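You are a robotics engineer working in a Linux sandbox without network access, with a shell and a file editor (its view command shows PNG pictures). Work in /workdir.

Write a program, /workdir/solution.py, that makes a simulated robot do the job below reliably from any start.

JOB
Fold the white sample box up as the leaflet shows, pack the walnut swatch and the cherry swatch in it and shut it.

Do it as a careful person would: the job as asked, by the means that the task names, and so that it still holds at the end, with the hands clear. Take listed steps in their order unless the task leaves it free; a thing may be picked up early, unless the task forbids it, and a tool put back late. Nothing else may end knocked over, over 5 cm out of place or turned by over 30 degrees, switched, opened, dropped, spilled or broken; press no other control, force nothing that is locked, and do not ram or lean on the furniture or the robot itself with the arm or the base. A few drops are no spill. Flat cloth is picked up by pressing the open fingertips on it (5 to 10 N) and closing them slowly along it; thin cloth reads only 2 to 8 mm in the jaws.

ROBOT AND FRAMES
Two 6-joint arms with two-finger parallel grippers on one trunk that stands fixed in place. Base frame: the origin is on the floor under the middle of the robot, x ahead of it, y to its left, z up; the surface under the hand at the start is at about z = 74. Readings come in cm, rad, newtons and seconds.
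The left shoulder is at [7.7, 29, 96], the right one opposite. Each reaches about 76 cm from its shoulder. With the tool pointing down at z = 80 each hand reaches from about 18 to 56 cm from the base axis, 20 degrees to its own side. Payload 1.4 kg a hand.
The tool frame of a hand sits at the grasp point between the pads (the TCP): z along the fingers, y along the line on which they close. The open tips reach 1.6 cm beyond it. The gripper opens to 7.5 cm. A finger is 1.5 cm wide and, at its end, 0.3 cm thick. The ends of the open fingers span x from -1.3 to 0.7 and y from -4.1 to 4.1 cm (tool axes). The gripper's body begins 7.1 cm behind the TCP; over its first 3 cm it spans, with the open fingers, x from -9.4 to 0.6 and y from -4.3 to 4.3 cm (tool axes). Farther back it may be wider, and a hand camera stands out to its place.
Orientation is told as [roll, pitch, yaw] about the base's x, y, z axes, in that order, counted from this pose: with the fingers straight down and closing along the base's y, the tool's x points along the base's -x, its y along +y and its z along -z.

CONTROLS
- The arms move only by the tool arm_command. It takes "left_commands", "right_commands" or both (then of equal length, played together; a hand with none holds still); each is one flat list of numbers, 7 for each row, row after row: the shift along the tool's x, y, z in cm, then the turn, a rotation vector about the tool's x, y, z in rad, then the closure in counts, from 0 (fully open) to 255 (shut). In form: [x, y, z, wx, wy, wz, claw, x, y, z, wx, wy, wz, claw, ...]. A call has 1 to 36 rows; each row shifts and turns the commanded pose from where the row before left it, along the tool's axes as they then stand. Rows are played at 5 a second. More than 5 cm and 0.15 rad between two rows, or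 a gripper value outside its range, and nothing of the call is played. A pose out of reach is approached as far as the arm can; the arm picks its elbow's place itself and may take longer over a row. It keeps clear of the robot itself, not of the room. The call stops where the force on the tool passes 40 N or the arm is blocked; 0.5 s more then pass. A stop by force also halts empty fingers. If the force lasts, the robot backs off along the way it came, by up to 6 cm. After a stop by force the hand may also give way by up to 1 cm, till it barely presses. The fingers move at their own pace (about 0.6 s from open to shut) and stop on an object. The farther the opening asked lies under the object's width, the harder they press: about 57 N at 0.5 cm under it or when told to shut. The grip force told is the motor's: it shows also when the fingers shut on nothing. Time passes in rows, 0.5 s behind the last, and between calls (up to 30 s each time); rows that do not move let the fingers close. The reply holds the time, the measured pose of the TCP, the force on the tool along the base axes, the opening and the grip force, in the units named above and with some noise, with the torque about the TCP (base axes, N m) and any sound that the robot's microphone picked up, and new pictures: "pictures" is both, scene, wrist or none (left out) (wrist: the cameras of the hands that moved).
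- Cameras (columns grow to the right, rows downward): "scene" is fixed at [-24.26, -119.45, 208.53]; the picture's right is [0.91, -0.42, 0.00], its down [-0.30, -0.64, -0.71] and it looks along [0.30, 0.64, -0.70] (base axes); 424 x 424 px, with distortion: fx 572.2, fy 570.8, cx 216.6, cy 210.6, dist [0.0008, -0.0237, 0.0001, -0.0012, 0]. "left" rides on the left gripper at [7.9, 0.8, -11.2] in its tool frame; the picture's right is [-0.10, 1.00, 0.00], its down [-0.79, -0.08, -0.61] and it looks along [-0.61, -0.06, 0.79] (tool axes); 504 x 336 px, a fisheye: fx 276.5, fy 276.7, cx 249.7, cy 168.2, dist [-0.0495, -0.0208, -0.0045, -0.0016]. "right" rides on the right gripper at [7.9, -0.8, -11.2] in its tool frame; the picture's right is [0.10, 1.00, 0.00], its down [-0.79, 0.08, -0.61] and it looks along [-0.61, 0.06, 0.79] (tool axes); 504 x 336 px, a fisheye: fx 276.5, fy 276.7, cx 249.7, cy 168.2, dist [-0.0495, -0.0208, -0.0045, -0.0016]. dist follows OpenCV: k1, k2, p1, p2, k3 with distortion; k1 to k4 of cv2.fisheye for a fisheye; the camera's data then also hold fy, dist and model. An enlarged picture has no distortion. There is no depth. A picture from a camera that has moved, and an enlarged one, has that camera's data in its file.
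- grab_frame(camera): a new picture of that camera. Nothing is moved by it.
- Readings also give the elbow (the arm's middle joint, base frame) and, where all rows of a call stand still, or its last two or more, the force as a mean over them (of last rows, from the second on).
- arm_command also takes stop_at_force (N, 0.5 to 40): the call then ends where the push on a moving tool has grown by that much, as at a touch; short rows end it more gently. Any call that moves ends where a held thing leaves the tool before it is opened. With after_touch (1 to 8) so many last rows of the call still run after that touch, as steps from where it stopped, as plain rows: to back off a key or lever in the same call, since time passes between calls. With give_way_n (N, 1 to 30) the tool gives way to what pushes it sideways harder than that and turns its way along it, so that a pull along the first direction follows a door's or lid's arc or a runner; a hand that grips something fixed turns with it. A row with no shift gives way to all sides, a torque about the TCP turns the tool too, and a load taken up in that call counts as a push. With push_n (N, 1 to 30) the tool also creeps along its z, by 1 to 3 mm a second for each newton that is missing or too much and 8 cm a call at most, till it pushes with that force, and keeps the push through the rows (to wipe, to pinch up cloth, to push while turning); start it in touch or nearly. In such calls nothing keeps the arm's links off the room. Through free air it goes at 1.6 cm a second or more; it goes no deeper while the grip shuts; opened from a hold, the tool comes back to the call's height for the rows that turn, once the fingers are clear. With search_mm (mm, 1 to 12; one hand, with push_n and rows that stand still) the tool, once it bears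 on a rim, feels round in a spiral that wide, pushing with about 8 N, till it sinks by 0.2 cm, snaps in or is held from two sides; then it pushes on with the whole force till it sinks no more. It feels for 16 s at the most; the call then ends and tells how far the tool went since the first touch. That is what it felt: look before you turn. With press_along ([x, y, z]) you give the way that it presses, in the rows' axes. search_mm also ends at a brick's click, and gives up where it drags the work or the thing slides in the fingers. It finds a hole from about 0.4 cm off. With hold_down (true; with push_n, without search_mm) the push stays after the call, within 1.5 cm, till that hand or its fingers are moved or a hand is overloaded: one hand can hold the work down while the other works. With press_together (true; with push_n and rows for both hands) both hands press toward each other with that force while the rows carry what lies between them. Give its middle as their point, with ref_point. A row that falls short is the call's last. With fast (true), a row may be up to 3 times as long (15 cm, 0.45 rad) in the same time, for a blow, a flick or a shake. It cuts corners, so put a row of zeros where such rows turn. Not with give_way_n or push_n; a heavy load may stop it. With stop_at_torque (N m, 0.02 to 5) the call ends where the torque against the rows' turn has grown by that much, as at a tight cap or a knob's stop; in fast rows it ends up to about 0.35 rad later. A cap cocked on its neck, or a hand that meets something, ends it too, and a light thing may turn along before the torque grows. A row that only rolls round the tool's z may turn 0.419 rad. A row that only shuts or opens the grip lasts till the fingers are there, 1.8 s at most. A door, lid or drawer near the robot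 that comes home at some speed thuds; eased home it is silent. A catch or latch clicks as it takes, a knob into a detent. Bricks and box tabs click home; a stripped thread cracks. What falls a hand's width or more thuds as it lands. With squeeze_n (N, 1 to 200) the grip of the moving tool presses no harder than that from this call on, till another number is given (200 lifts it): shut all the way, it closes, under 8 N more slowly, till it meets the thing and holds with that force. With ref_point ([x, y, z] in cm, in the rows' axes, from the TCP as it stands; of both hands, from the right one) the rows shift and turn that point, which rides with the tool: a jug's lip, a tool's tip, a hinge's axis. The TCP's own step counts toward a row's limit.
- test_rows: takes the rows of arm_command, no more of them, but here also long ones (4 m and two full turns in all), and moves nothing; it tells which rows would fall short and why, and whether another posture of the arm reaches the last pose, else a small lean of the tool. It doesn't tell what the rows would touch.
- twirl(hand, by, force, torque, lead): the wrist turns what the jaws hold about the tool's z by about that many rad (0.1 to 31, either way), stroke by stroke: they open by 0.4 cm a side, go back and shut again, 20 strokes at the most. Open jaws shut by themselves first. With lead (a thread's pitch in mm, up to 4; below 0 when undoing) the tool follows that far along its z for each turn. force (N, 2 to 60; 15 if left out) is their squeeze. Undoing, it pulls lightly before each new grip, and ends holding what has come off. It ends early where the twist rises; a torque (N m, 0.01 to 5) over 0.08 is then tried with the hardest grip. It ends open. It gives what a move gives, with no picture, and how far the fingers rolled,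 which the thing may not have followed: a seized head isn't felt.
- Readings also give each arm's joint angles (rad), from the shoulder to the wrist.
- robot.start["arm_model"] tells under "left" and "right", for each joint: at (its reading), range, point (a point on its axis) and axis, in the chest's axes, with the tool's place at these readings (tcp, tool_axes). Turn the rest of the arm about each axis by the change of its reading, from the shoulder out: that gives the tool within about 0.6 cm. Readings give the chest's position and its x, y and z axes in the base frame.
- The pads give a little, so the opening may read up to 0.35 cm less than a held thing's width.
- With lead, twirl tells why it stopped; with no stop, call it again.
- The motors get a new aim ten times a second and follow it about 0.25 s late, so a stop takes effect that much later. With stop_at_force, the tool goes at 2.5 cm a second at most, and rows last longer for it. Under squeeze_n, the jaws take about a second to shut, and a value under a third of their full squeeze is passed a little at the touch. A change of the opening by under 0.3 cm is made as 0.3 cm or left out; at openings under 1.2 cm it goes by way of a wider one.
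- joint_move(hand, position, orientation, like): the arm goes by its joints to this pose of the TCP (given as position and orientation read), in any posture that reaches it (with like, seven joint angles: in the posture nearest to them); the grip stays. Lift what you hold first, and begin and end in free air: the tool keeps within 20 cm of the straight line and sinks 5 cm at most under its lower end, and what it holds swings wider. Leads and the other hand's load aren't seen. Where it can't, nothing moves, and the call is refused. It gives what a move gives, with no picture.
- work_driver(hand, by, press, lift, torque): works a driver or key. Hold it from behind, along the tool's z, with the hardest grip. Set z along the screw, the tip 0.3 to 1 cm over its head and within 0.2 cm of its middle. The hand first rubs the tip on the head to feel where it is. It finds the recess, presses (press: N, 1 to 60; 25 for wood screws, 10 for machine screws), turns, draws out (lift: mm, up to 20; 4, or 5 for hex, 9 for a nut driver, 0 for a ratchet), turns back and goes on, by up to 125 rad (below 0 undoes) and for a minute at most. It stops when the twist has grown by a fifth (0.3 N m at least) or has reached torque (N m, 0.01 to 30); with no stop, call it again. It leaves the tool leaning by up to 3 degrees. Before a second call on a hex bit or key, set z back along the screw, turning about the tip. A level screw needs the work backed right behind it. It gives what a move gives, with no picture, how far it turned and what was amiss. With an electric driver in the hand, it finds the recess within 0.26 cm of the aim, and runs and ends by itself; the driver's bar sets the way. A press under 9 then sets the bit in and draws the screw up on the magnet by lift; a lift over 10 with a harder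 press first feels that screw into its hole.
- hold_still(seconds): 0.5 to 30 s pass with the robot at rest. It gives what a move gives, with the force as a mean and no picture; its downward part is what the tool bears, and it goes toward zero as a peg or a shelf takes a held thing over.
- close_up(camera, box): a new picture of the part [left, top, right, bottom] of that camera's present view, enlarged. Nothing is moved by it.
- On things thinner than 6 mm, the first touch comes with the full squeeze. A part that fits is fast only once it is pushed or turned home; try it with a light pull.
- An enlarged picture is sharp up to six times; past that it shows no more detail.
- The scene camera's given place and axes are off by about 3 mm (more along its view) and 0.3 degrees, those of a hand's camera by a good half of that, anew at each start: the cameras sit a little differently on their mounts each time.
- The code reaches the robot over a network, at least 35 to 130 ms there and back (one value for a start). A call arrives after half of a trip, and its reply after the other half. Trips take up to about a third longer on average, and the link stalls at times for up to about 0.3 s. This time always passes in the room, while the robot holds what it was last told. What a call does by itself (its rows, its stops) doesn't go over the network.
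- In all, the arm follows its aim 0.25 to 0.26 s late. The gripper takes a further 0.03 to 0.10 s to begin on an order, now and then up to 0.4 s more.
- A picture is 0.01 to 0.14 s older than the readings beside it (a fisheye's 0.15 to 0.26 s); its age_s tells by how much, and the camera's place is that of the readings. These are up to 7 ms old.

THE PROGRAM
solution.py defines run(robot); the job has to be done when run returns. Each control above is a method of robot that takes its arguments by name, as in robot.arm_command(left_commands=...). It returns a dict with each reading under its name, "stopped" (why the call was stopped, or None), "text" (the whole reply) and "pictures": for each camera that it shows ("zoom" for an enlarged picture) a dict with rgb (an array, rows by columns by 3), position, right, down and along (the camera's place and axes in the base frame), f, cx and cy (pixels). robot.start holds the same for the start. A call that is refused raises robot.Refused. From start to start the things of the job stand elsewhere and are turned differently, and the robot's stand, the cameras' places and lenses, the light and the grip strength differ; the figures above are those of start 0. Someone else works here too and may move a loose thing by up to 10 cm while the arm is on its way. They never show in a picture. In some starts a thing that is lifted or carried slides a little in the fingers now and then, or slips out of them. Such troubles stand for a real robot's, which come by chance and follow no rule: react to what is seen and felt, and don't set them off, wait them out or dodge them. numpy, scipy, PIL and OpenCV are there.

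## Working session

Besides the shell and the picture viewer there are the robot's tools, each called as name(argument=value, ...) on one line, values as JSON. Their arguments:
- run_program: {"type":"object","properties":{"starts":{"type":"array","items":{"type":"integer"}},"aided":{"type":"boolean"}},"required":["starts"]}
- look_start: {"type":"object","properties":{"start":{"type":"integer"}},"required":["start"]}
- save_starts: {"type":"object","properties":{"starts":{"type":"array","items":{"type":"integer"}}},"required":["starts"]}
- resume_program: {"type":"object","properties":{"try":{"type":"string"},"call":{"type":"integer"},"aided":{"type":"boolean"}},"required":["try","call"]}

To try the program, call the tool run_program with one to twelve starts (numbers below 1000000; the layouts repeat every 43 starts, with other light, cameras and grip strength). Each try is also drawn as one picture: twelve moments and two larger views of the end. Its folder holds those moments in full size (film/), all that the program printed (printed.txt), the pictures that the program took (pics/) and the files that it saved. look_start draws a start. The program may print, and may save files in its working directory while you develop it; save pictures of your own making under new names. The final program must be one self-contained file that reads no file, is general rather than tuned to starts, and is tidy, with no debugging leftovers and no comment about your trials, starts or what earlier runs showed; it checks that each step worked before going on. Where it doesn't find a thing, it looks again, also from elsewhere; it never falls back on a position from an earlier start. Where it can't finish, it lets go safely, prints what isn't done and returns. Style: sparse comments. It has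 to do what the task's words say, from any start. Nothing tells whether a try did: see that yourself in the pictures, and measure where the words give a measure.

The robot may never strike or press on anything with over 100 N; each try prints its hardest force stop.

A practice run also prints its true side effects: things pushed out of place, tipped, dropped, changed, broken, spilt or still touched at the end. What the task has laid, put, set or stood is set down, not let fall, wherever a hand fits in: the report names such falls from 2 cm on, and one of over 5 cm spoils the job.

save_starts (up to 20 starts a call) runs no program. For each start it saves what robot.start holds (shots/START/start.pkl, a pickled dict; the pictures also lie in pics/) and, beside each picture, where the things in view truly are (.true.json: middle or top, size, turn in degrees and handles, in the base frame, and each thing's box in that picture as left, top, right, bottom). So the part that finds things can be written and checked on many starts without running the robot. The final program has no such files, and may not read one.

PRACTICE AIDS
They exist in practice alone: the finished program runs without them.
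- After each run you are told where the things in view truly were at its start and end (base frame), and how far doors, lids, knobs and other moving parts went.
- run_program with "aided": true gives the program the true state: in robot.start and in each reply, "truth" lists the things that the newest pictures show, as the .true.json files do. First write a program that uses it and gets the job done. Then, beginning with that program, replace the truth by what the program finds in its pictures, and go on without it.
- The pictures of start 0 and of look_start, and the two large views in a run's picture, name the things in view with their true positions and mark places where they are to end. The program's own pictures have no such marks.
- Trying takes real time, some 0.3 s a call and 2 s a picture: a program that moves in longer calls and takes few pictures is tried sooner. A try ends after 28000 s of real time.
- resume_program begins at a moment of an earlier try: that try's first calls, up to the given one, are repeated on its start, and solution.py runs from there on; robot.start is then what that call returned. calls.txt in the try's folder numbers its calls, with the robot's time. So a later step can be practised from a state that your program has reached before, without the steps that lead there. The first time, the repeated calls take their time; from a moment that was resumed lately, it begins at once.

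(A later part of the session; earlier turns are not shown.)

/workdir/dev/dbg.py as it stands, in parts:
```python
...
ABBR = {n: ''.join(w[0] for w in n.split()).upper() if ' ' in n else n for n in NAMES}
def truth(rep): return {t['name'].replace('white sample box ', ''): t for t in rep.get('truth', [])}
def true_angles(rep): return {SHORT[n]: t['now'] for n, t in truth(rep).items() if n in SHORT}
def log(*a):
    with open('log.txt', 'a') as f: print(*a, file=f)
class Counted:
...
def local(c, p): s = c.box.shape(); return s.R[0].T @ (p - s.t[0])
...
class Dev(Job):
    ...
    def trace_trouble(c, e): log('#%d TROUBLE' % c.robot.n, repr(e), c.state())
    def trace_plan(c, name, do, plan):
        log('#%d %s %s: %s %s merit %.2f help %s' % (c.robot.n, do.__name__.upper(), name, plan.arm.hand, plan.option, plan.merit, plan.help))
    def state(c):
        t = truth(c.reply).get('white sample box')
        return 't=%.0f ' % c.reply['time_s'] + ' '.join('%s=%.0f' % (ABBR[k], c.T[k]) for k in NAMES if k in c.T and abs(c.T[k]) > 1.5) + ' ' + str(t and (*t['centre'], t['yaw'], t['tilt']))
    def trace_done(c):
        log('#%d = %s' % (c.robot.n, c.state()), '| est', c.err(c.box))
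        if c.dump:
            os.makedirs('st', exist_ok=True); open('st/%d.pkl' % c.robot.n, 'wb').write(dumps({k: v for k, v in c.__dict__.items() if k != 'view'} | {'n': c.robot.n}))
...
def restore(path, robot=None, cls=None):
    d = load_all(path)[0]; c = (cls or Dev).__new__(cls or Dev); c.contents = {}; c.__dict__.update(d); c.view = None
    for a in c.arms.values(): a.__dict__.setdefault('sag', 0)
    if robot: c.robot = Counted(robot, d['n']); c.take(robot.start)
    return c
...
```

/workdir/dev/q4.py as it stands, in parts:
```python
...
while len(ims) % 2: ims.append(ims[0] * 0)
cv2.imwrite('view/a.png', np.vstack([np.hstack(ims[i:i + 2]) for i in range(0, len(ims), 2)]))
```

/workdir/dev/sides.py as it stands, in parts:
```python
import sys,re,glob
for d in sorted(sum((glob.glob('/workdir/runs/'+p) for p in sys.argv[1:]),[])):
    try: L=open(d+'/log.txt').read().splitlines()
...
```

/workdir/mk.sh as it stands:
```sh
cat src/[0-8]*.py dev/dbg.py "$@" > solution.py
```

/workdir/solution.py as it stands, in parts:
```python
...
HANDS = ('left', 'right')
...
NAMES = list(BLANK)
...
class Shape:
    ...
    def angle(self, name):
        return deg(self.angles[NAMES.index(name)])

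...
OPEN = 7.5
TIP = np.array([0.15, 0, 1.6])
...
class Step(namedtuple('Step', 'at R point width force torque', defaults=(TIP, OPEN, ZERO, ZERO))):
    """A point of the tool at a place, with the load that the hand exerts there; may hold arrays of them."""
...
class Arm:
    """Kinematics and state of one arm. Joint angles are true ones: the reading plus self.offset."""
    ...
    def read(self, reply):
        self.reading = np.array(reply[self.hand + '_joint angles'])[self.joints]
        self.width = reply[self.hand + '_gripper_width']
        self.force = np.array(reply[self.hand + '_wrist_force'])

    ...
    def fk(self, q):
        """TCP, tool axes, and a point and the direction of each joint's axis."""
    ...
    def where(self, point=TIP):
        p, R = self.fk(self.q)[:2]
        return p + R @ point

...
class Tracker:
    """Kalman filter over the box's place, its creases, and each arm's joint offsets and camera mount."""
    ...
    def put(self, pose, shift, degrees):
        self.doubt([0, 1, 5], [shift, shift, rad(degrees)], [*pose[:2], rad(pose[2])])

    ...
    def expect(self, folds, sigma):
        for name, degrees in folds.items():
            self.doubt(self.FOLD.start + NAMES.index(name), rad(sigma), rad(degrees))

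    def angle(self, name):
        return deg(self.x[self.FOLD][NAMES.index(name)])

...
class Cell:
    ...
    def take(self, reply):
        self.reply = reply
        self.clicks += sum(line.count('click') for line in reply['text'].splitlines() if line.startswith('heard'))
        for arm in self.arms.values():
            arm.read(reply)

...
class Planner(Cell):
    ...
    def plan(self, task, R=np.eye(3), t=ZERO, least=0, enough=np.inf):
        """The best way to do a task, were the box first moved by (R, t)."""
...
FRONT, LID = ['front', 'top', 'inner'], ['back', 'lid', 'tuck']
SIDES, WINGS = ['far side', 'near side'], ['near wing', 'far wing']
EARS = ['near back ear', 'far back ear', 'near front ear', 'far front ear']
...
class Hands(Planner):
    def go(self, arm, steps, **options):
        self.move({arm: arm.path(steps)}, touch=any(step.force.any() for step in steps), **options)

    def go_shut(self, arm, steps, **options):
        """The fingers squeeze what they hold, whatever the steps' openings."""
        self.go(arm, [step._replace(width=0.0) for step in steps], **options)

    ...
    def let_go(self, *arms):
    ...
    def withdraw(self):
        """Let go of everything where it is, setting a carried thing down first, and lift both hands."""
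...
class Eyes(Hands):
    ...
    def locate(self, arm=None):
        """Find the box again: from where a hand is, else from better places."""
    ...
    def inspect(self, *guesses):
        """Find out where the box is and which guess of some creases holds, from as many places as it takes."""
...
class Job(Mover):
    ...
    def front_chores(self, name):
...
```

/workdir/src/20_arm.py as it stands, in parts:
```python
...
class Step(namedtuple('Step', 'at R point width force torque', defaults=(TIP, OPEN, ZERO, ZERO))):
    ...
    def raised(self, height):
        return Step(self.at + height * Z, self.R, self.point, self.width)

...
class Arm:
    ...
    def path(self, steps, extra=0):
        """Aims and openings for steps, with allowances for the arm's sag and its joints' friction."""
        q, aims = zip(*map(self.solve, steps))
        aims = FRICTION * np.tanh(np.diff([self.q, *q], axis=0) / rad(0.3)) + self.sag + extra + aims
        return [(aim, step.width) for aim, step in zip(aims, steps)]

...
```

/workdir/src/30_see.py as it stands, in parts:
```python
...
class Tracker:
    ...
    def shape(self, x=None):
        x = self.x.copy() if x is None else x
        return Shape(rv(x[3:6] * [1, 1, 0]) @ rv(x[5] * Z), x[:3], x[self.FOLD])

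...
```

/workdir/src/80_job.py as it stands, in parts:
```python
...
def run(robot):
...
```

```bash
cd /workdir && awk '/CARRY_OVER front/{f=1} f{print} /ROLL_OVER/{g=1} /^#[0-9]+ = /{if(g)exit}' runs/077_start44/log.txt | sed 's/lag.*w[0-9.]*//' | cut -c1-170 | sed -n '1,40p'; grep "^#3[0-9][0-9] = " runs/077_start44/log.txt | tail -2 | cut -c1-200; python3 - <<'EOF'
import cv2,numpy as np
def crop(run,n,box,w=520):
    im=cv2.imread(f'runs/{run}/pics/{n}_zoom.png'); h,W=im.shape[:2]; x0,y0,x1,y1=box
    im=im[int(y0*h):int(y1*h),int(x0*W):int(x1*W)]; im=cv2.resize(im,(w,w),interpolation=cv2.INTER_CUBIC); cv2.putText(im,f'{run[-3:]} {n}',(5,20),0,0.7,(0,0,255),2); return im
a=[crop('086_start146','452',(0,0,1,1)),crop('086_start146','459',(0.3,0.1,0.8,0.6)),crop('086_start146','480',(0,0,1,1)),crop('086_start146','485',(0,0,1,1)),
   crop('086_start141','430',(0,0,1,1)),crop('086_start141','436',(0.45,0.15,0.9,0.6))]
cv2.imwrite('view/a.png',np.vstack([np.hstack(a[:3]),np.hstack(a[3:])]))
EOF
```

```text
#367 CARRY_OVER front wall: right (0, -1, 14) merit 1.50 help (('base', 0, 5.5), 25, 0.0, 315, 35, -90)
  #369 look l 222/18 err(-0.3 0.2 1) 
      #370 l at [-0.1  5.3  0.7]  back=0 FS=86 (40.8, 9.8, 0.0)
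  #373 look r 239/54 err(-0.1 0.1 1) 
      #374 r at [ -0.1 -18.6   0.3]   (40.8, 9.8, 0.0)
      #375 r at [ -0.4 -18.7  -0.3]   (40.8, 9.8, 0.0)
      #376 r at [  0.  -18.6  -0.1]   (40.8, 9.8, 0.0)
      #378 r at [  0.3 -16.3   3. ]  inner=23 top=8 front=10 (40.8, 9.9, 0.0)
      #379 r at [  0.4 -15.6   4.2]  inner=26 top=10 front=15 (40.8, 9.9, 0.0)
      #380 r at [  0.3 -14.1   6. ]  front=30 (40.8, 9.9, 0.0)
      #381 r at [  0.5 -12.3   7.4]  front=43 (40.8, 9.9, 0.0)
      #382 r at [ 0.3 -9.7  7.5]  NFE=85 NS=84 front=63 FS=84 FFE=85 (40.8, 9.9, 0.0)
      #383 r at [-0.1 -7.3  6.9]  NFE=89 inner=20 top=6 front=86 FFE=89 (40.8, 9.9, 0.0)
      #384 r at [-0.1 -6.1  6.4]  NFE=120 NS=83 inner=28 top=15 front=93 FS=83 FFE=118 (40.8, 9.9, 0.0)
      #385 r at [-0.2 -5.3  5.7]  inner=31 top=38 FFE=120 (40.8, 9.9, 0.0)
      #386 r at [-0.1 -5.1  5.2]  NFE=111 inner=30 top=56 FFE=112 (40.8, 9.9, 0.0)
      #387 r at [ 0.  -5.3  5.2]   (40.8, 9.9, 0.0)
      #388 r at [-0.2 -5.1  5.2]  top=57 (40.8, 9.9, 0.0)
  #394 NARROW front [50. 31. 14.] true [51. 28. 14.] eye [-13. -16.  25.] 929/185 526/340* 528/363*
#394 = t=640 front=51 top=28 inner=14 FS=83 FFE=88 FBE=90 NS=83 NFE=89 NBE=89 (40.8, 9.9, 74.1, 0.0, 0) | est err(-0.2 0.2 1) NFE=85/89 FS=87/83 FFE=84/88
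#394 ROLL_OVER front wall: right (0, -1, 0) merit 1.09 help (('base', 0, 5.5), 25, 0.0, 270, 35, -90)
  #396 look l 200/81 err(-0.3 -0.0 1) NFE=85/89 FS=87/83 FFE=84/88
      #397 l at [-0.1  5.8  0.8]  NFE=89 inner=14 top=28 front=51 FFE=88 (40.8, 9.9, 0.0)
  #400 look r 243/37 err(-0.2 0.1 1) NFE=85/89 FS=87/83 FFE=84/88
      #401 r at [ -0.4 -13.    6.5]   (40.8, 9.9, 0.0)
      #402 r at [  0.3 -12.7   6.9]   (40.8, 9.9, 0.0)
      #403 r at [ -0.2 -12.8   6.5]   (40.8, 9.9, 0.0)
      #404 r at [  0.2 -12.8   7. ]   (40.8, 9.9, 0.0)
      #405 r at [ 0.4 -8.6  7.3]  inner=15 top=33 front=69 (40.8, 9.9, 0.0)
      #406 r at [ 0.3 -5.6  6.4]  NFE=93 inner=18 top=40 front=90 FFE=93 (40.8, 9.9, 0.0)
      #407 r at [ 0.3 -5.1  5.1]  NFE=98 inner=29 top=56 front=91 FFE=98 (40.8, 9.9, 0.0)
      #408 r at [ 0.3 -4.8  4.9]  inner=33 top=59 FS=84 (40.8, 9.9, 0.0)
      #409 r at [ 0.2 -3.8  3.7]  NFE=96 NS=86 inner=54 top=57 FS=86 FFE=96 (40.8, 9.9, 0.0)
   !! #410 arm_command stopped in row 1 (right hand): the held thing left the tool; the commanded pose is now the measured one
   !! #412 arm_command stopped in row 2 (right hand): the held thing left the tool; the commanded pose is now the measured one
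      #414 r at [ 0.  -4.3  2.3]  NFE=93 NS=88 inner=60 top=73 FS=88 FFE=93 (40.8, 9.9, 0.0)
   !! #415 arm_command stopped in row 1 (right hand): the held thing left the tool; the commanded pose is now the measured one
      #417 r at [-0.1 -7.9 -0.1]  NFE=89 NS=89 inner=66 top=80 front=87 FS=89 FFE=89 (40.8, 9.9, 0.0)
      #418 r at [-0.2 -7.9 -0.1]   (40.8, 9.9, 0.0)
      #419 r at [-0.1 -8.  -0. ]   (40.8, 9.9, 0.0)
#355 = t=590 inner=11 FS=86 FFE=82 FBE=90 NS=86 NFE=82 NBE=89 (40.8, 9.8, 74.2, 0.0, 0) | est err(-0.2 -0.1 1) 
#394 = t=640 front=51 top=28 inner=14 FS=83 FFE=88 FBE=90 NS=83 NFE=89 NBE=89 (40.8, 9.9, 74.1, 0.0, 0) | est err(-0.2 0.2 1) NFE=85/89 FS=87/83 FFE=84/88
```

View /workdir/view/a.png

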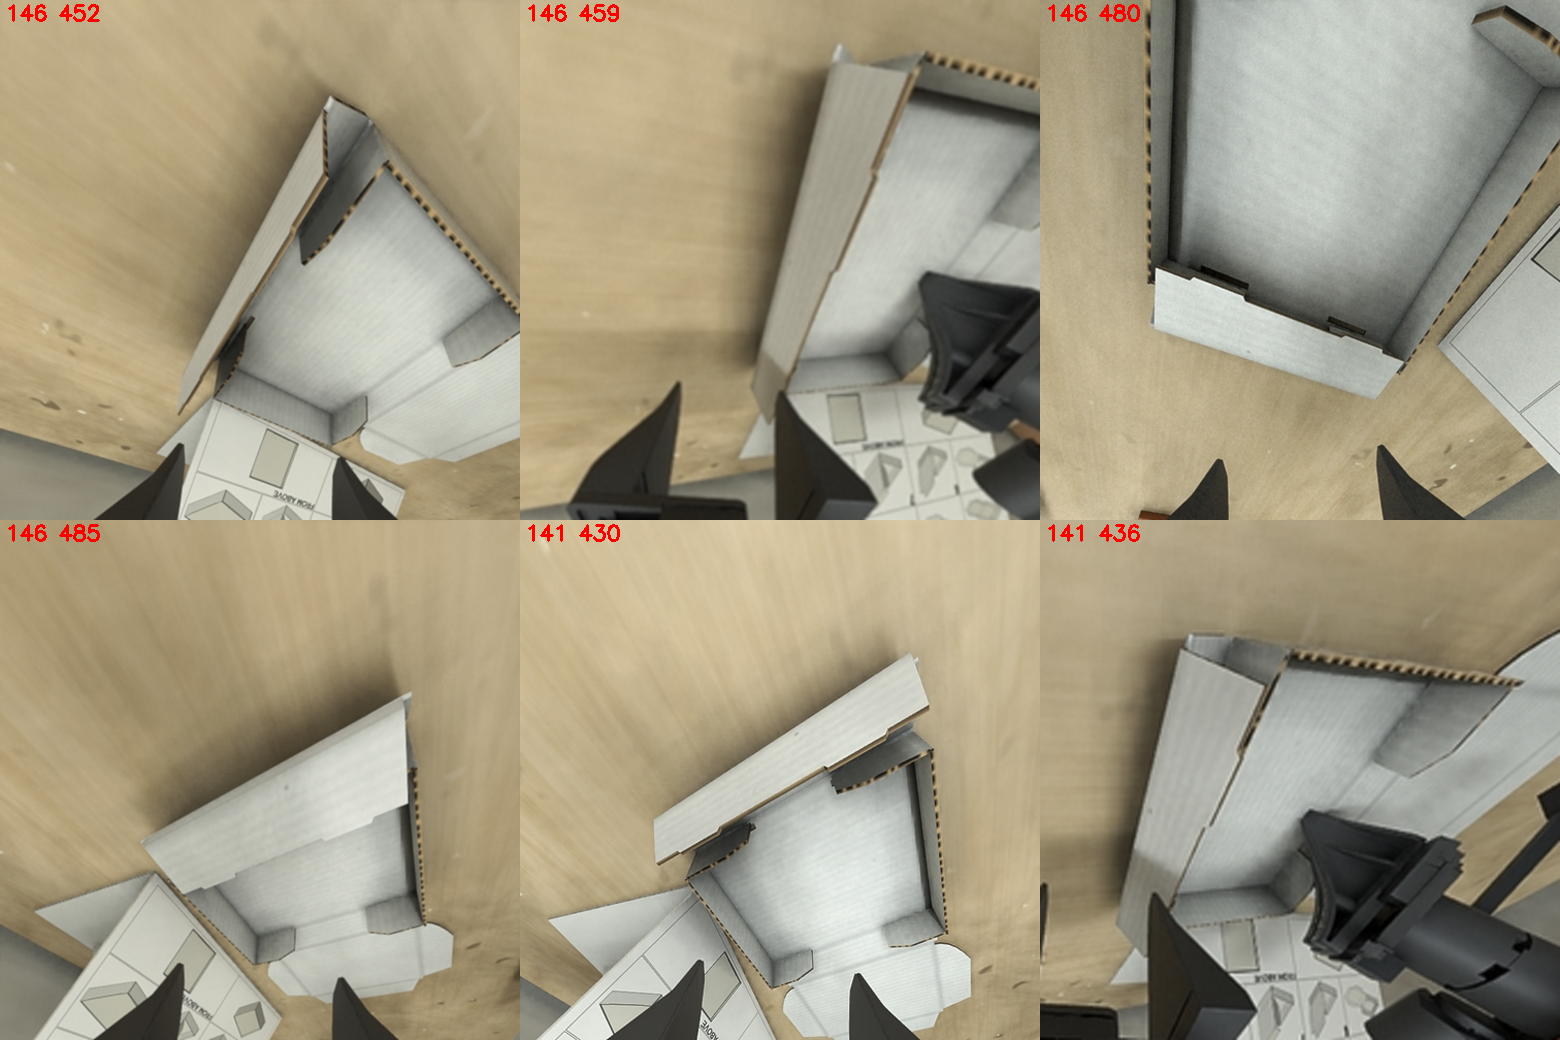

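```bash
cd /workdir; sed -n '385,437p' runs/086_start146/calls.txt | tr '\n' ';' | sed 's/arm_command/a/g; s/ s / /g'; echo; echo; sed -n '345,404p' runs/086_start141/calls.txt | tr '\n' ';' | sed 's/arm_command/a/g; s/ s / /g'; echo; cat src/20_arm.py | sed -n '1,200p'
```

```text
385 605.8 a;386 605.8 close_up;387 606.9 a;388 608.6 a;389 611.8 a;390 611.9 close_up;391 613.4 a;392 614.1 a;393 615.3 a;394 616.0 a;395 616.8 a;396 617.5 a;397 618.3 a;398 619.0 a;399 620.0 a;400 621.0 a;401 621.7 a;402 622.7 a;403 623.4 a;404 624.2 a;405 626.3 a;406 627.9 a;407 631.4 a;408 633.6 a;409 633.6 close_up;410 633.7 close_up;411 637.7 a;412 637.8 close_up;413 639.2 a;414 641.0 a;415 643.0 a;416 643.0 close_up;417 644.1 a;418 645.1 a;419 646.0 a;420 647.0 a;421 648.3 a;422 649.3 a;423 650.1 a;424 651.0 a;425 652.3 a;426 654.2 a;427 656.2 a;428 658.0 a;429 660.3 a;430 662.1 a;431 663.2 a;432 664.8 a;433 666.3 a;434 671.2 a;435 673.5 a;436 673.5 close_up;437 673.6 close_up;

345 573.2 close_up;346 575.8 a;347 575.8 close_up;348 577.0 a;349 578.1 a;350 579.9 a;351 580.0 close_up;352 581.1 a;353 582.2 a;354 584.0 a;355 585.4 a;356 585.4 close_up;357 591.6 a;358 591.7 close_up;359 592.8 a;360 594.5 a;361 598.0 a;362 598.0 close_up;363 599.7 a;364 600.7 a;365 601.7 a;366 602.7 a;367 603.4 a;368 604.6 a;369 605.4 a;370 606.2 a;371 606.9 a;372 607.7 a;373 608.5 a;374 609.3 a;375 610.0 a;376 610.8 a;377 611.9 a;378 612.9 a;379 613.6 a;380 615.6 a;381 617.4 a;382 621.1 a;383 623.9 a;384 624.0 close_up;385 624.1 close_up;386 630.9 a;387 631.0 close_up;388 632.3 a;389 634.2 a;390 637.5 a;391 637.5 close_up;392 638.7 a;393 639.9 a;394 640.6 a;395 641.4 a;396 642.7 a;397 644.0 a;398 645.3 a;399 646.7 a;400 648.0 a;401 649.0 a;402 650.9 a;403 652.6 a;404 655.0 a;
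# The arms

SERVO = np.array([80, 80, 80, 10, 10, 10]) * 100.0  # N cm per rad
FLEX = rad([0.12, 0.05, 0.05, 0.3, 0.35, 0.5]) / 100  # rad per N cm
FRICTION = rad([0.2, 0.7, 0.45, 0.2, 0.35, 0.25])  # by which a moving joint trails its aim
PLATFORM = np.array([3.65, 0, 82.15]), np.array([13.65, 45, 4.35])  # middle and half size
TRUNK = np.array([-10, 0, 40]), np.array([15, 25, 40])
OPEN = 7.5
TIP = np.array([0.15, 0, 1.6])
WRIST = np.array([-4.4, 0, -16.62])
LINKS = np.r_[[3.8] * 3, np.repeat(np.linspace(4.4, 5.2, 6)[1:], 2), np.linspace(5.5, 4, 6)]  # radii, from the wrist on


def hand_balls():
    """Balls (x, y, z, r) that cover the shut hand in its tool frame, and the finger that each moves with."""
    balls = []
    for s in (-1, 1):
        for t in np.linspace(0, 1, 6):
            balls.append((0.4 + 0.3 * t, s * (0.1 + 1.5 * t), 1.3 - 6.4 * t, 0.35 + 0.7 * t, s))
            balls.append((-0.2 - 6.7 * t, s * (0.1 + 1.8 * t), 1.3 - 5.9 * t, 0.35 + 0.8 * t, s))
    balls += [(x, y, -6.9, 1.1, 0) for x in (-9.2, -4.4, 0.4) for y in (-5.7, -1.9, 1.9, 5.7)]
    balls += [(-4.4, 0, z, 3.0, 0) for z in (-11, -14, -16.5)]
    balls += [(3.5, 0, -12.2, 1.2, 0), (6.3, 0, -12.2, 1.2, 0), (9.3, 0, -11.9, 2.3, 0)]
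    return np.array(balls)


HAND = hand_balls()
FINGERS = HAND[:, 4] != 0
CORNERS = [0, 12, 24, 27, 32, 35, 36, 38, 41]
UPPER_ARM = len(HAND) + len(LINKS) - np.arange(1, 7)
ZERO = np.zeros(3)


class Step(namedtuple('Step', 'at R point width force torque', defaults=(TIP, OPEN, ZERO, ZERO))):
    """A point of the tool at a place, with the load that the hand exerts there; may hold arrays of them."""

    @property
    def tcp(self):
        return self.at - dot(self.R, self.point[..., None, :])

    def raised(self, height):
        return Step(self.at + height * Z, self.R, self.point, self.width)

    def moved(self, R, t):
        return Step(self.at @ R.T + t, R @ self.R, self.point, self.width, self.force @ R.T, self.torque @ R.T)


def lowest(R):
    """The corner of the fingertip that meets the table first."""
    return TIP - 0.55 * np.clip(R[2, 0] * 10, -1, 1) * U


def with_radii(middles, radii):
    return np.concatenate([middles, np.broadcast_to(np.reshape(radii, (-1, 1)), middles.shape[:-1] + (1,))], -1)


def hand_at(p, R, width):
    local = HAND[:, :3] + np.multiply.outer(np.divide(width, 2), np.outer(HAND[:, 4], V))
    return with_radii(local @ np.swapaxes(R, -1, -2) + p[..., None, :], HAND[:, 3])


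def read_pose(reply, hand):
    R = Rotation.from_euler('xyz', reply[hand + '_orientation']).as_matrix() @ down()
    return np.array(reply[hand + '_position'], float), R


class Arm:
    """Kinematics and state of one arm. Joint angles are true ones: the reading plus self.offset."""

    def __init__(self, start, hand):
        model = start['arm_model'][hand]
        chest, origin = np.array(start['chest axes'], float).T, np.array(start['chest position'], float)
        self.hand = hand
        self.side = 1 if hand == 'left' else -1
        self.joints = [i for i, a in enumerate(model['axis']) if norm(a) > 0.5]
        self.home, self.range = np.array(model['at'])[self.joints], np.array(model['range'])[self.joints]
        self.point = np.array(model['point'])[self.joints] @ chest.T + origin
        self.axis = unit(np.array(model['axis'])[self.joints] @ chest.T)
        self.K = np.array([skew(a) for a in self.axis])
        self.tcp = chest @ model['tcp'] + origin
        self.tool = Rotation.from_matrix(chest @ np.array(model['tool_axes']).T).as_matrix()
        p, R, points, _ = self.fk(np.array([0, 0, 0, 0, np.pi / 2, 0]))
        self.links = np.diff(np.vstack([points[:4], p + R @ WRIST]) @ [1j, 0, 1])
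        self.range[2, 0] = 0.3 - np.angle(self.links[2] / self.links[1])
        self.offset, self.sag, self.load = np.zeros(6), 0, np.zeros((0, 4))
        self.claw, self.holding, self.adrift = 0, None, False
        self.read(start)
        self.aim, self.aim_pose = self.reading, read_pose(start, hand)

    def read(self, reply):
        self.reading = np.array(reply[self.hand + '_joint angles'])[self.joints]
        self.width = reply[self.hand + '_gripper_width']
        self.force = np.array(reply[self.hand + '_wrist_force'])

    @property
    def q(self):
        return self.reading + self.offset - (self.aim - self.reading) * SERVO * FLEX

    def fk(self, q):
        """TCP, tool axes, and a point and the direction of each joint's axis."""
        d = (q - self.home)[..., None, None]
        steps = np.eye(3) + np.sin(d) * self.K + (1 - np.cos(d)) * (self.K @ self.K)
        R, t = np.eye(3), np.zeros(3)
        points, axes = np.empty(q.shape + (3,)), np.empty(q.shape + (3,))
        for i in range(6):
            points[..., i, :], axes[..., i, :] = R @ self.point[i] + t, R @ self.axis[i]
            R = R @ steps[..., i, :, :]
            t = points[..., i, :] - R @ self.point[i]
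        return R @ self.tcp + t, R @ self.tool, points, axes

    def where(self, point=TIP):
        p, R = self.fk(self.q)[:2]
        return p + R @ point

    def ik(self, p, R):
        """Joint angles for a pose, elbow up; a pose out of reach gives a straight elbow."""
        shoulder, upper, lower, last = self.links
        wrist = p + R @ WRIST - self.point[0]
        radial = unit(wrist * [1, 1, 0])
        lateral = cross(Z, radial)
        axis = unit(cross(R[..., 2], lateral))
        pitch = (np.arctan2(dot(axis, radial), axis[..., 2]) + np.pi / 2) % (2 * np.pi)
        span = wrist[..., 2] + 1j * dot(wrist, radial) - shoulder - last * np.exp(1j * pitch)
        cosine = (abs(span) ** 2 - abs(upper) ** 2 - abs(lower) ** 2) / (2 * abs(upper * lower))
        elbow = np.arccos(np.clip(cosine, -1, 1)) - np.angle(lower / upper)
        lift = np.angle(span / (upper + lower * np.exp(1j * elbow)))
        return np.stack([-self.side * np.arctan2(wrist[..., 1], wrist[..., 0]), lift, elbow, pitch - lift - elbow,
                         np.arccos(np.clip(-self.side * dot(R[..., 2], lateral), -1, 1)),
                         self.side * np.arctan2(-dot(R[..., 1], axis), -dot(R[..., 0], axis))], -1)

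    def margin(self, q):
        """Distance in rad to the nearest joint limit."""
        return np.minimum(q - self.offset - self.range[:, 0], self.range[:, 1] - q + self.offset).min(-1)

    def solve(self, step):
        """Joint angles for a step, and those to aim at, so that the soft joints exert its load there."""
        q = self.ik(step.tcp, step.R)
        _, _, points, axes = self.fk(q)
        moment = cross(step.at[..., None, :] - points, step.force[..., None, :]) + step.torque[..., None, :]
        return q, q + dot(axes, moment) * (1 / SERVO + FLEX)

    def path(self, steps, extra=0):
        """Aims and openings for steps, with allowances for the arm's sag and its joints' friction."""
        q, aims = zip(*map(self.solve, steps))
        aims = FRICTION * np.tanh(np.diff([self.q, *q], axis=0) / rad(0.3)) + self.sag + extra + aims
        return [(aim, step.width) for aim, step in zip(aims, steps)]

    def balls(self, q, width=None):
        p, R, points, axes = self.fk(q)
        shoulder, elbow, wrist, fifth = (points[..., i, :] for i in (1, 2, 3, 4))
        knee, wide = elbow - 5.8 * cross(axes[..., 2, :], unit(wrist - elbow)), 3.6 * axes[..., 2, :]
        motor = fifth + 3.1 * self.side * axes[..., 4, :]
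        forearm = [wrist + f * (knee + side * wide - wrist) for f in np.linspace(0.2, 1, 5) for side in (1, -1)]
        links = np.stack([*np.linspace(wrist, motor, 3), *forearm, *np.linspace(elbow, shoulder, 6)], -2)
        load = self.load[:, :3] @ np.swapaxes(R, -1, -2) + p[..., None, :]
        return np.concatenate([hand_at(p, R, self.width if width is None else width),
                               with_radii(links, LINKS), with_radii(load, self.load[:, 3])], -2)


def ball_gap(A, B):
    """Least gap between the balls A (..., n, 4) and the balls B (..., m, 4)."""
    a, b = A[..., :3], B[..., :3]
    squares = dot(a, a)[..., None] + dot(b, b)[..., None, :] - 2 * a @ np.swapaxes(b, -1, -2)
    return ((np.sqrt(np.abs(squares)) - B[..., None, :, 3]).min(-1) - A[..., 3]).min(-1)


def own_gap(balls):
    """Gap between an arm and the robot's platform, and between its hand and its upper arm."""
    return np.minimum(block_gap(balls, *PLATFORM), ball_gap(balls[..., CORNERS, :], balls[..., UPPER_ARM, :]) - 0.7)


def block_gap(balls, middle, half, R=np.eye(3)):
    outside = np.abs((balls[..., :3] - middle) @ R) - half
    return (norm(np.maximum(outside, 0), axis=-1) + np.minimum(outside.max(-1), 0) - balls[..., 3]).min(-1)
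```

```bash
cd /workdir && sed -n '312,334p' runs/085_start181/calls.txt | awk '{printf "%s:%.1f%s ", $1, $2-p, ($4=="close_up"?"c":""); p=$2}'; echo; sed -n '416,437p' runs/086_start146/calls.txt | awk '{printf "%s:%.1f%s ", $1, $2-p, ($4=="close_up"?"c":""); p=$2}'; echo;  sed -n '391,415p' runs/086_start141/calls.txt | awk '{printf "%s:%.1f%s ", $1, $2-p, ($4=="close_up"?"c":""); p=$2}'; echo; sed -n '376,402p' runs/085_start224/calls.txt | awk '{printf "%s:%.1f%s ", $1, $2-p, ($4=="close_up"?"c":""); p=$2}'; echo; sed -n '/^class Tracker/,/^def /p' src/30_see.py | head -120; cat dev/resume.txt
```

```text
312:501.2c 313:1.2 314:1.0 315:1.0 316:1.0 317:1.6 318:1.3 319:1.3 320:1.4 321:1.3 322:1.4 323:1.0 324:1.8 325:1.8 326:2.3 327:1.6 328:1.1 329:1.6 330:1.6 331:4.6 332:1.6 333:0.2c 334:0.2c 
416:643.0c 417:1.1 418:1.0 419:0.9 420:1.0 421:1.3 422:1.0 423:0.8 424:0.9 425:1.3 426:1.9 427:2.0 428:1.8 429:2.3 430:1.8 431:1.1 432:1.6 433:1.5 434:4.9 435:2.3 436:0.0c 437:0.1c 
391:637.5c 392:1.2 393:1.2 394:0.7 395:0.8 396:1.3 397:1.3 398:1.3 399:1.4 400:1.3 401:1.0 402:1.9 403:1.7 404:2.4 405:1.8 406:1.2 407:1.5 408:1.8 409:3.4 410:1.7 411:0.0c 412:0.2c 413:6.9 414:0.1c 415:0.1c 
376:582.2c 377:1.2 378:1.0 379:1.0 380:1.0 381:1.0 382:0.9 383:0.8 384:1.5 385:1.0 386:1.0 387:2.4 388:1.4 389:1.2 390:1.9 391:1.8 392:2.2 393:1.8 394:1.2 395:1.6 396:1.8 397:4.4 398:0.8 399:2.2 400:0.8 401:0.1c 402:0.2c 
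class Tracker:
    """Kalman filter over the box's place, its creases, and each arm's joint offsets and camera mount."""
    SHIFT, TURN, FOLD = slice(0, 3), slice(3, 6), slice(6, 6 + len(NAMES))
    last = None  # the joint angles of the last picture

    def __init__(self, table):
        self.x = np.zeros(self.FOLD.stop + 36)
        self.x[2] = table
        arm = np.r_[rad([1, 1, 1, 1.5, 1.5, 2]), np.zeros(6), [0.15] * 3, rad([0.2] * 3)]
        self.C = np.diag(np.r_[2, 2, 0.2, 0, 0, 0.1, np.zeros(len(NAMES)), arm, arm] ** 2)

    def own(self, arm):
        """The states of an arm: joint offsets, their part that holds for one picture only, and the camera mount."""
        return self.FOLD.stop + 18 * HANDS.index(arm.hand) + np.arange(18)

    def doubt(self, index, sigma, value=None):
        """Forget what is known of these states."""
        self.C[index, :], self.C[:, index] = 0, 0
        where = np.arange(len(self.x))[index]
        self.C[where, where] = np.square(sigma)
        if value is not None:
            self.x[index] = value

    @property
    def pose(self):
        return np.array([*self.x[:2], deg(self.x[5])])

    def put(self, pose, shift, degrees):
        self.doubt([0, 1, 5], [shift, shift, rad(degrees)], [*pose[:2], rad(pose[2])])

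    def may_have_moved(self, shift, degrees):
        self.C[[0, 1, 5], [0, 1, 5]] += np.square([shift, shift, rad(degrees)])

    def expect(self, folds, sigma):
        for name, degrees in folds.items():
            self.doubt(self.FOLD.start + NAMES.index(name), rad(sigma), rad(degrees))

    def angle(self, name):
        return deg(self.x[self.FOLD][NAMES.index(name)])

    def shape(self, x=None):
        x = self.x.copy() if x is None else x
        return Shape(rv(x[3:6] * [1, 1, 0]) @ rv(x[5] * Z), x[:3], x[self.FOLD])

    def place(self, view, x):
        """Put the view's camera where the state says it is; returns the twists that would move it."""
        own = x[self.own(view.arm)]
        p, R, points, axes = view.arm.fk(view.q + own[:6] + own[6:12])
        view.eye, view.M = p + R @ (view.mount[0] + own[12:15]), R @ rv(own[15:]) @ view.mount[1]
        joints = np.column_stack([axes, cross(points, axes)])
        return np.vstack([joints, joints, np.column_stack([np.zeros((3, 3)), R.T]),
                          np.column_stack([R.T, cross(view.eye, R.T)])])

    def jacobian(self, view, x, shape, idx, P, normal):
        twists = np.zeros((len(x), 6))
        twists[self.own(view.arm)] = -self.place(view, x)
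        twists[self.SHIFT, 3:] = np.eye(3)
        twists[self.TURN] = np.column_stack([np.eye(3), cross(x[:3], np.eye(3))])
        hinges = np.einsum('nij,nj->ni', shape.R, HINGE)
        twists[self.FOLD] = np.column_stack([hinges, cross(np.einsum('nij,nj->ni', shape.R, CREASE) + shape.t, hinges)])
        slope = view.slope(P, normal)
        J = np.column_stack([cross(P, slope), slope]) @ twists.T
        J[:, self.FOLD] *= CARRIED[:, EDGE_PANEL[idx]].T
        return J, norm(slope, axis=1)

    def fitted(self, view, folds={}, pose=None, sigma=5):
        """A copy that has started from a guess and matched the blank's borders to a hand's picture.

        Its found and missed count the border samples in sight that the picture does and does not bear out.
        """
        new = deepcopy(self)
        if not np.array_equal(view.q, self.last):
            new.doubt(self.own(view.arm)[6:12], rad(0.25), 0)
        new.expect(folds, sigma)
        new.last = view.q
        if pose is not None:
            new.put(pose, 0.7, 2)
        new.found = new.missed = 0
        x, C = new.x.copy(), new.C
        for share in (1, 0.7, 0.45, 0.25, 0.12, 0.05, 0, 0):
            shape = self.shape(x)
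            self.place(view, x)
            idx, P, uv, normal = view.borders(shape)
            if len(idx) < 10:
                return new
            J, scale = self.jacobian(view, x, shape, idx, P, normal)
            noise = np.hypot(0.4, 0.05 * scale)
            wide = np.sqrt(np.sum(J @ (share ** 2 * new.C + C * (share < 0.3)) * J, 1))
            reach = np.minimum(2.5 * wide + 4 * noise, 45)
            offset, strength = view.edges(uv, normal, reach)
            rest, spread = offset, np.maximum(reach / 4, noise)
            for _ in range(4):
                weight = (strength > 0.25) / (8 * spread ** 2 + 8 * rest ** 2)
                A = J.T @ (weight[:, None] * J)
                C = new.C @ np.linalg.inv(np.eye(len(x)) + A @ new.C)
                step = new.x - x + C @ (J.T @ (weight * offset) + A @ (x - new.x))
                rest = offset - J @ step
            x = x + step
        new.x, new.C = x, (C + C.T) / 2
        matched = ((strength > 0.25) & (np.abs(rest) < 2.5 * noise))[np.isfinite(sample(view.tone, uv[None])[0])]
        new.found, new.missed = matched.sum(), (~matched).sum()
        return new


077_start44@467@front@front
```

```bash
cd /workdir && ls runs/077_start55/st runs/083_start103/st | tr '\n' ' '; cat > dev/fresh.py <<'EOF'
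def rebuild(robot, template):
    c = restore('/workdir/runs/' + template); c.robot = Counted(robot); c.T = {}; c.shown = {}
    c.arms = {hand: Arm(robot.start, hand) for hand in HANDS}
    for a in c.arms.values(): a.claw = 255 if a.width < 1.3 else round(255 * (1 - a.width / OPEN))
    old, c.box = c.box, Tracker(74.0)
    c.take(robot.start); t = truth(robot.start)['white sample box']
    c.box.put([*t['centre'][:2], t['yaw']], 0.7, 2)
    c.box.expect({n: old.angle(n) for n in NAMES if abs(old.angle(n)) > 20}, 3); c.box.expect({n: v for n, v in c.T.items() if abs(v) > 3}, 2)
    c.things = {'leaflet': c.things['leaflet']}; c.swatches = []; c.doubts = []; c.fresh = False; c.clicks = 0
    log('REBUILT', c.state()); return c
def tell(c, arm, what):
    log('%-22s' % what, 'tip', local(c, arm.where()).round(2), 'w %.2f' % arm.width, 'F', arm.force, 'clicks', c.clicks, ' '.join('%s=%.1f' % (ABBR[k], c.T.get(k, np.nan)) for k in FRONT + EARS[2:] + SIDES))
EOF
cat > dev/x1.py <<'EOF'
def run(robot):
    if abs(robot.start['time_s'] - 658) < 8:
        c = rebuild(robot, '083_start103/st/' + sorted(os.listdir('/workdir/runs/083_start103/st'), key=lambda n: abs(int(n[:-4]) - 340))[0]); arm = c.arms['right']
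        here = Step(arm.where(), arm.fk(arm.q)[1], TIP, 0.0); tell(c, arm, 'start'); log('tool axes in box', (c.box.shape().R[0].T @ here.R).round(2).tolist())
        for squeeze, push in ((12, 14), (6, 10)):
            c.go_shut(arm, [here._replace(force=-push * Z)], pace=1.5, wait=4, squeeze_n=squeeze); tell(c, arm, 'seat %d %d' % (squeeze, push))
        for w in (1.6, 2.2, 3.5):
            c.go(arm, [here._replace(width=w)], wait=2, squeeze_n=200); tell(c, arm, 'open %.1f' % w)
    else:
        c = rebuild(robot, '077_start55/st/' + sorted(os.listdir('/workdir/runs/077_start55/st'), key=lambda n: abs(int(n[:-4]) - 340))[0])
        c.locate(); c.trace_done()
        for i in range(2):
            do, task, outcomes = c.front_chores('front wall')[0]; task = task(c.box.shape()); plan = c.plan(task); c.trace_plan('front', do, plan)
            try: do(task, plan)
            except Trouble as e: c.trace_trouble(e); c.withdraw()
            c.let_go(*c.arms.values()); c.inspect(*outcomes); c.trace_done()
EOF
sh mk.sh dev/fresh.py dev/x1.py; python3 -c "import ast;ast.parse(open('solution.py').read())"
```

```text
runs/077_start55/st: 10.pkl 107.pkl 141.pkl 214.pkl 227.pkl 24.pkl 260.pkl 287.pkl 339.pkl 366.pkl 39.pkl 391.pkl 418.pkl 457.pkl 492.pkl 513.pkl 530.pkl 540.pkl 572.pkl 605.pkl 638.pkl 66.pkl 675.pkl 690.pkl 721.pkl 735.pkl 762.pkl 797.pkl 80.pkl 817.pkl 838.pkl 841.pkl 843.pkl 858.pkl 874.pkl 924.pkl 95.pkl  runs/083_start103/st: 10.pkl 106.pkl 118.pkl 148.pkl 163.pkl 200.pkl 225.pkl 254.pkl 27.pkl 282.pkl 308.pkl 340.pkl 377.pkl 409.pkl 43.pkl 445.pkl 468.pkl 505.pkl 527.pkl 567.pkl 57.pkl 591.pkl 632.pkl 679.pkl 693.pkl 723.pkl 750.pkl 773.pkl 814.pkl 
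```

resume_program(try="086_start146", call=428, aided=true)

```text
start 146: the program ran to its end; ended at 666 s after 5 calls; force stops 0; side effects: sample box is still touched; picture: runs/087_start146/film.png
truly, at the start (base frame, cm): white sample box middle [36.6, 11.7, 74.1], turned -7.0 degrees; walnut swatch middle [25.5, -19.9, 74.8], turned 129.0 degrees; white sample box inside top [36.7, 11.9, 74.3], turned -7.0 degrees; cherry swatch middle [40.2, -22.7, 74.8], turned -127.0 degrees; white sample box back wall middle [37.9, 22.2, 74.1], turned to -0.0 degrees (shut 90.0, open 0.0); white sample box left back ear middle [26.0, 23.5, 74.1], turned to 0.0 degrees (shut 90.0, open 0.0); white sample box left side middle [24.7, 13.1, 74.1], turned to 0.0 degrees (shut 90.0, open 0.0); white sample box right back ear middle [49.8, 20.7, 74.1], turned to 0.0 degrees (shut 90.0, open 0.0); white sample box right side middle [48.6, 10.3, 74.1], turned to 0.0 degrees (shut 90.0, open 0.0); white sample box lid middle [39.0, 32.1, 74.1], turned to 0.0 degrees (shut 90.0, open 0.0); white sample box front wall middle [35.4, 1.3, 74.1], turned to -0.0 degrees (shut 90.0, open 0.0); white sample box inner wall middle [34.8, -4.0, 74.1], turned to 0.0 degrees (shut 90.0, open 0.0); white sample box wall top middle [35.1, -1.4, 74.1], turned to -0.0 degrees (shut 90.0, open 0.0); white sample box left lid wing middle [28.1, 33.7, 74.1], turned to 0.0 degrees (shut 90.0, open 0.0); white sample box left front ear middle [23.5, 2.4, 74.1], turned to -0.0 degrees (shut 90.0, open 0.0); white sample box right lid wing middle [50.0, 31.1, 74.1], turned to 0.0 degrees (shut 90.0, open 0.0)
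truly, at the end (base frame, cm): white sample box middle [40.4, 9.9, 74.1], turned 3.0 degrees; walnut swatch middle [49.3, -36.8, 74.8], turned 180.0 degrees; white sample box inside top [40.4, 10.0, 74.3], turned 3.0 degrees; cherry swatch middle [36.0, -36.9, 74.8], turned -178.0 degrees; white sample box front wall middle [40.8, 1.7, 76.5], turned to 89.6 degrees (shut 90.0, open 0.0); white sample box inner wall middle [40.8, 2.4, 76.7], turned to 103.9 degrees (shut 90.0, open 0.0); white sample box wall top middle [40.8, 2.0, 78.9], turned to 75.0 degrees (shut 90.0, open 0.0); white sample box right front ear middle [47.6, 2.4, 76.5], turned to 89.6 degrees (shut 90.0, open 0.0); white sample box back wall middle [39.9, 20.4, 74.2], turned to 0.3 degrees (shut 90.0, open 0.0); white sample box right back ear middle [47.0, 18.0, 76.5], turned to 89.9 degrees (shut 90.0, open 0.0); white sample box left back ear middle [33.0, 17.5, 76.5], turned to 86.8 degrees (shut 90.0, open 0.0); white sample box left front ear middle [34.1, 1.7, 76.5], turned to 89.6 degrees (shut 90.0, open 0.0); white sample box right side middle [50.1, 10.4, 76.5], turned to 89.6 degrees (shut 90.0, open 0.0); white sample box left side middle [30.8, 9.4, 76.5], turned to 89.9 degrees (shut 90.0, open 0.0); white sample box lid middle [39.4, 30.4, 74.2], turned to -0.3 degrees (shut 90.0, open 0.0); white sample box right lid wing middle [50.3, 31.2, 74.2], turned to 0.2 degrees (shut 90.0, open 0.0)
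truly, parts that move: white sample box back wall turns from 90 (shut) to 0 (open) degrees: -0 at the start, -1.5 to 1.7 on the way, 0.3 at the end; white sample box left back ear turns from 90 (shut) to 0 (open) degrees: 0 at the start, -53 to 172 on the way, 86.8 at the end; white sample box left side turns from 90 (shut) to 0 (open) degrees: 0 at the start, 0 to 153 on the way, 89.9 at the end; white sample box right back ear turns from 90 (shut) to 0 (open) degrees: 0 at the start, -78.9 to 172 on the way, 89.9 at the end; white sample box right side turns from 90 (shut) to 0 (open) degrees: 0 at the start, 0 to 161.4 on the way, 89.6 at the end; white sample box lid turns from 90 (shut) to 0 (open) degrees: 0 at the start, -0.5 to 0.4 on the way, -0.3 at the end; white sample box front wall turns from 90 (shut) to 0 (open) degrees: -0 at the start, -0.2 to 91.5 on the way, 89.6 at the end; white sample box inner wall turns from 90 (shut) to 0 (open) degrees: 0 at the start, 0 to 109.8 on the way, 103.9 at the end
```

```bash
cd /workdir; cat runs/087_start146/log.txt | cut -c1-250
```

```text
REBUILT t=658 front=90 top=70 inner=110 FS=90 FFE=90 FBE=90 NS=90 NFE=90 NBE=87 (40.4, 9.9, 74.1, 3.0, 0)
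start                  tip [ 2.86 -8.01  0.67] w 0.86 F [-0.3  0.6 -4.7] clicks 0 front=90.0 top=70.3 inner=109.8 NFE=89.6 FFE=89.6 FS=89.6 NS=89.9
tool axes in box [[-0.98, -0.02, 0.22], [-0.02, 1.0, -0.01], [-0.22, -0.01, -0.98]]
seat 12 14             tip [ 3.   -7.95  0.81] w 0.86 F [ 2.6  1.9 12.2] clicks 0 front=90.0 top=70.5 inner=109.7 NFE=89.6 FFE=89.6 FS=89.6 NS=89.9
seat 6 10              tip [ 2.98 -7.98  0.78] w 0.86 F [0.2 0.3 7.9] clicks 0 front=89.9 top=70.7 inner=109.4 NFE=89.6 FFE=89.6 FS=89.6 NS=89.9
open 1.6               tip [ 2.67 -8.21  0.63] w 1.56 F [ 0.6  1.1 -0.6] clicks 0 front=89.7 top=74.1 inner=104.7 NFE=89.6 FFE=89.6 FS=89.6 NS=89.9
open 2.2               tip [ 2.59 -8.21  0.68] w 2.16 F [-0.1  1.1 -0.3] clicks 0 front=89.6 top=74.7 inner=104.1 NFE=89.6 FFE=89.6 FS=89.6 NS=89.9
open 3.5               tip [ 2.78 -8.2   0.76] w 3.46 F [-1.3  0.  -1. ] clicks 0 front=89.6 top=75.0 inner=103.9 NFE=89.6 FFE=89.6 FS=89.6 NS=89.9
```

```bash
cd /workdir && cat > dev/x1.py <<'EOF'
def run(robot):
    k = max(int(n[:3]) for n in os.listdir('/workdir/runs') if os.path.exists('/workdir/runs/%s/film.png' % n)) - 87
    c = rebuild(robot, '083_start103/st/340.pkl'); arm = c.arms['right']
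    here = Step(arm.where(), arm.fk(arm.q)[1], TIP, 0.0); log('VARIANT', k)
    def seat(at, pairs):
        for squeeze, push in pairs:
            c.go_shut(arm, [at._replace(force=-push * Z)], pace=1.5, wait=4, squeeze_n=squeeze); tell(c, arm, 'seat %d %d' % (squeeze, push))
    def wide(at, widths, wait=2):
        for w in widths:
            c.go(arm, [at._replace(width=w)], wait=wait, squeeze_n=200); tell(c, arm, 'open %.1f' % w)
    def again(height, squeeze):
        wide(here, [1.5]); up = here.raised(height); wide(up, [1.5]); seat(up, [(squeeze, 0)]); return up
    at = here
    if k == 0: seat(here, ((12, 14), (6, 10))); wide(here, [3.5], 1)
    if k == 1: at = again(0.8, 12); seat(at, ((12, 14), (6, 10))); wide(at, [1.6, 3.5])
    if k == 2: at = again(1.3, 20); seat(at, ((20, 22), (10, 18), (6, 10))); wide(at, [1.6, 3.5])
    if k == 3: seat(here, ((12, 24), (6, 20), (3, 12))); wide(at, [1.6, 3.5])
    c.go(arm, [here._replace(width=3.5).raised(6)], pace=3, wait=2); tell(c, arm, 'raised')
EOF
sh mk.sh dev/fresh.py dev/x1.py
```

```text
(no output)
```

resume_program(try="086_start146", call=428, aided=true)

```text
start 146: the program ran to its end; ended at 665 s after 4 calls; force stops 0; side effects: sample box is still touched; picture: runs/088_start146/film.png
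truly, at the start (base frame, cm): white sample box middle [36.6, 11.7, 74.1], turned -7.0 degrees; walnut swatch middle [25.5, -19.9, 74.8], turned 129.0 degrees; white sample box inside top [36.7, 11.9, 74.3], turned -7.0 degrees; cherry swatch middle [40.2, -22.7, 74.8], turned -127.0 degrees; white sample box back wall middle [37.9, 22.2, 74.1], turned to -0.0 degrees (shut 90.0, open 0.0); white sample box left back ear middle [26.0, 23.5, 74.1], turned to 0.0 degrees (shut 90.0, open 0.0); white sample box left side middle [24.7, 13.1, 74.1], turned to 0.0 degrees (shut 90.0, open 0.0); white sample box right back ear middle [49.8, 20.7, 74.1], turned to 0.0 degrees (shut 90.0, open 0.0); white sample box right side middle [48.6, 10.3, 74.1], turned to 0.0 degrees (shut 90.0, open 0.0); white sample box lid middle [39.0, 32.1, 74.1], turned to 0.0 degrees (shut 90.0, open 0.0); white sample box front wall middle [35.4, 1.3, 74.1], turned to -0.0 degrees (shut 90.0, open 0.0); white sample box inner wall middle [34.8, -4.0, 74.1], turned to 0.0 degrees (shut 90.0, open 0.0); white sample box wall top middle [35.1, -1.4, 74.1], turned to -0.0 degrees (shut 90.0, open 0.0); white sample box left lid wing middle [28.1, 33.7, 74.1], turned to 0.0 degrees (shut 90.0, open 0.0); white sample box left front ear middle [23.5, 2.4, 74.1], turned to -0.0 degrees (shut 90.0, open 0.0); white sample box right lid wing middle [50.0, 31.1, 74.1], turned to 0.0 degrees (shut 90.0, open 0.0)
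truly, at the end (base frame, cm): white sample box middle [40.4, 9.9, 74.1], turned 3.0 degrees; walnut swatch middle [49.3, -36.8, 74.8], turned 180.0 degrees; white sample box inside top [40.4, 10.0, 74.3], turned 3.0 degrees; cherry swatch middle [36.0, -36.9, 74.8], turned -178.0 degrees; white sample box wall top middle [40.8, 2.0, 79.0], turned to 69.7 degrees (shut 90.0, open 0.0); white sample box back wall middle [39.9, 20.4, 74.2], turned to 0.3 degrees (shut 90.0, open 0.0); white sample box inner wall middle [40.8, 2.4, 76.8], turned to 108.3 degrees (shut 90.0, open 0.0); white sample box front wall middle [40.8, 1.7, 76.5], turned to 89.7 degrees (shut 90.0, open 0.0); white sample box right back ear middle [47.0, 18.0, 76.5], turned to 89.9 degrees (shut 90.0, open 0.0); white sample box left back ear middle [33.0, 17.5, 76.5], turned to 86.8 degrees (shut 90.0, open 0.0); white sample box right side middle [50.1, 10.4, 76.5], turned to 89.6 degrees (shut 90.0, open 0.0); white sample box left front ear middle [34.1, 1.7, 76.5], turned to 89.6 degrees (shut 90.0, open 0.0); white sample box left side middle [30.8, 9.4, 76.5], turned to 89.9 degrees (shut 90.0, open 0.0); white sample box lid middle [39.4, 30.4, 74.2], turned to -0.3 degrees (shut 90.0, open 0.0); white sample box right lid wing middle [50.3, 31.2, 74.2], turned to 0.2 degrees (shut 90.0, open 0.0); white sample box left lid wing middle [28.3, 30.1, 74.2], turned to 0.3 degrees (shut 90.0, open 0.0)
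truly, parts that move: white sample box back wall turns from 90 (shut) to 0 (open) degrees: -0 at the start, -0 to 0.3 on the way, 0.3 at the end; white sample box left back ear turns from 90 (shut) to 0 (open) degrees: 0 at the start, 0 to 86.8 on the way, 86.8 at the end; white sample box left side turns from 90 (shut) to 0 (open) degrees: 0 at the start, 0 to 89.9 on the way, 89.9 at the end; white sample box right back ear turns from 90 (shut) to 0 (open) degrees: 0 at the start, 0 to 89.9 on the way, 89.9 at the end; white sample box right side turns from 90 (shut) to 0 (open) degrees: 0 at the start, 0 to 89.6 on the way, 89.6 at the end; white sample box lid turns from 90 (shut) to 0 (open) degrees: 0 at the start, -0.3 to 0 on the way, -0.3 at the end; white sample box front wall turns from 90 (shut) to 0 (open) degrees: -0 at the start, -0 to 90 on the way, 89.7 at the end; white sample box inner wall turns from 90 (shut) to 0 (open) degrees: 0 at the start, 0 to 109.8 on the way, 108.3 at the end
```

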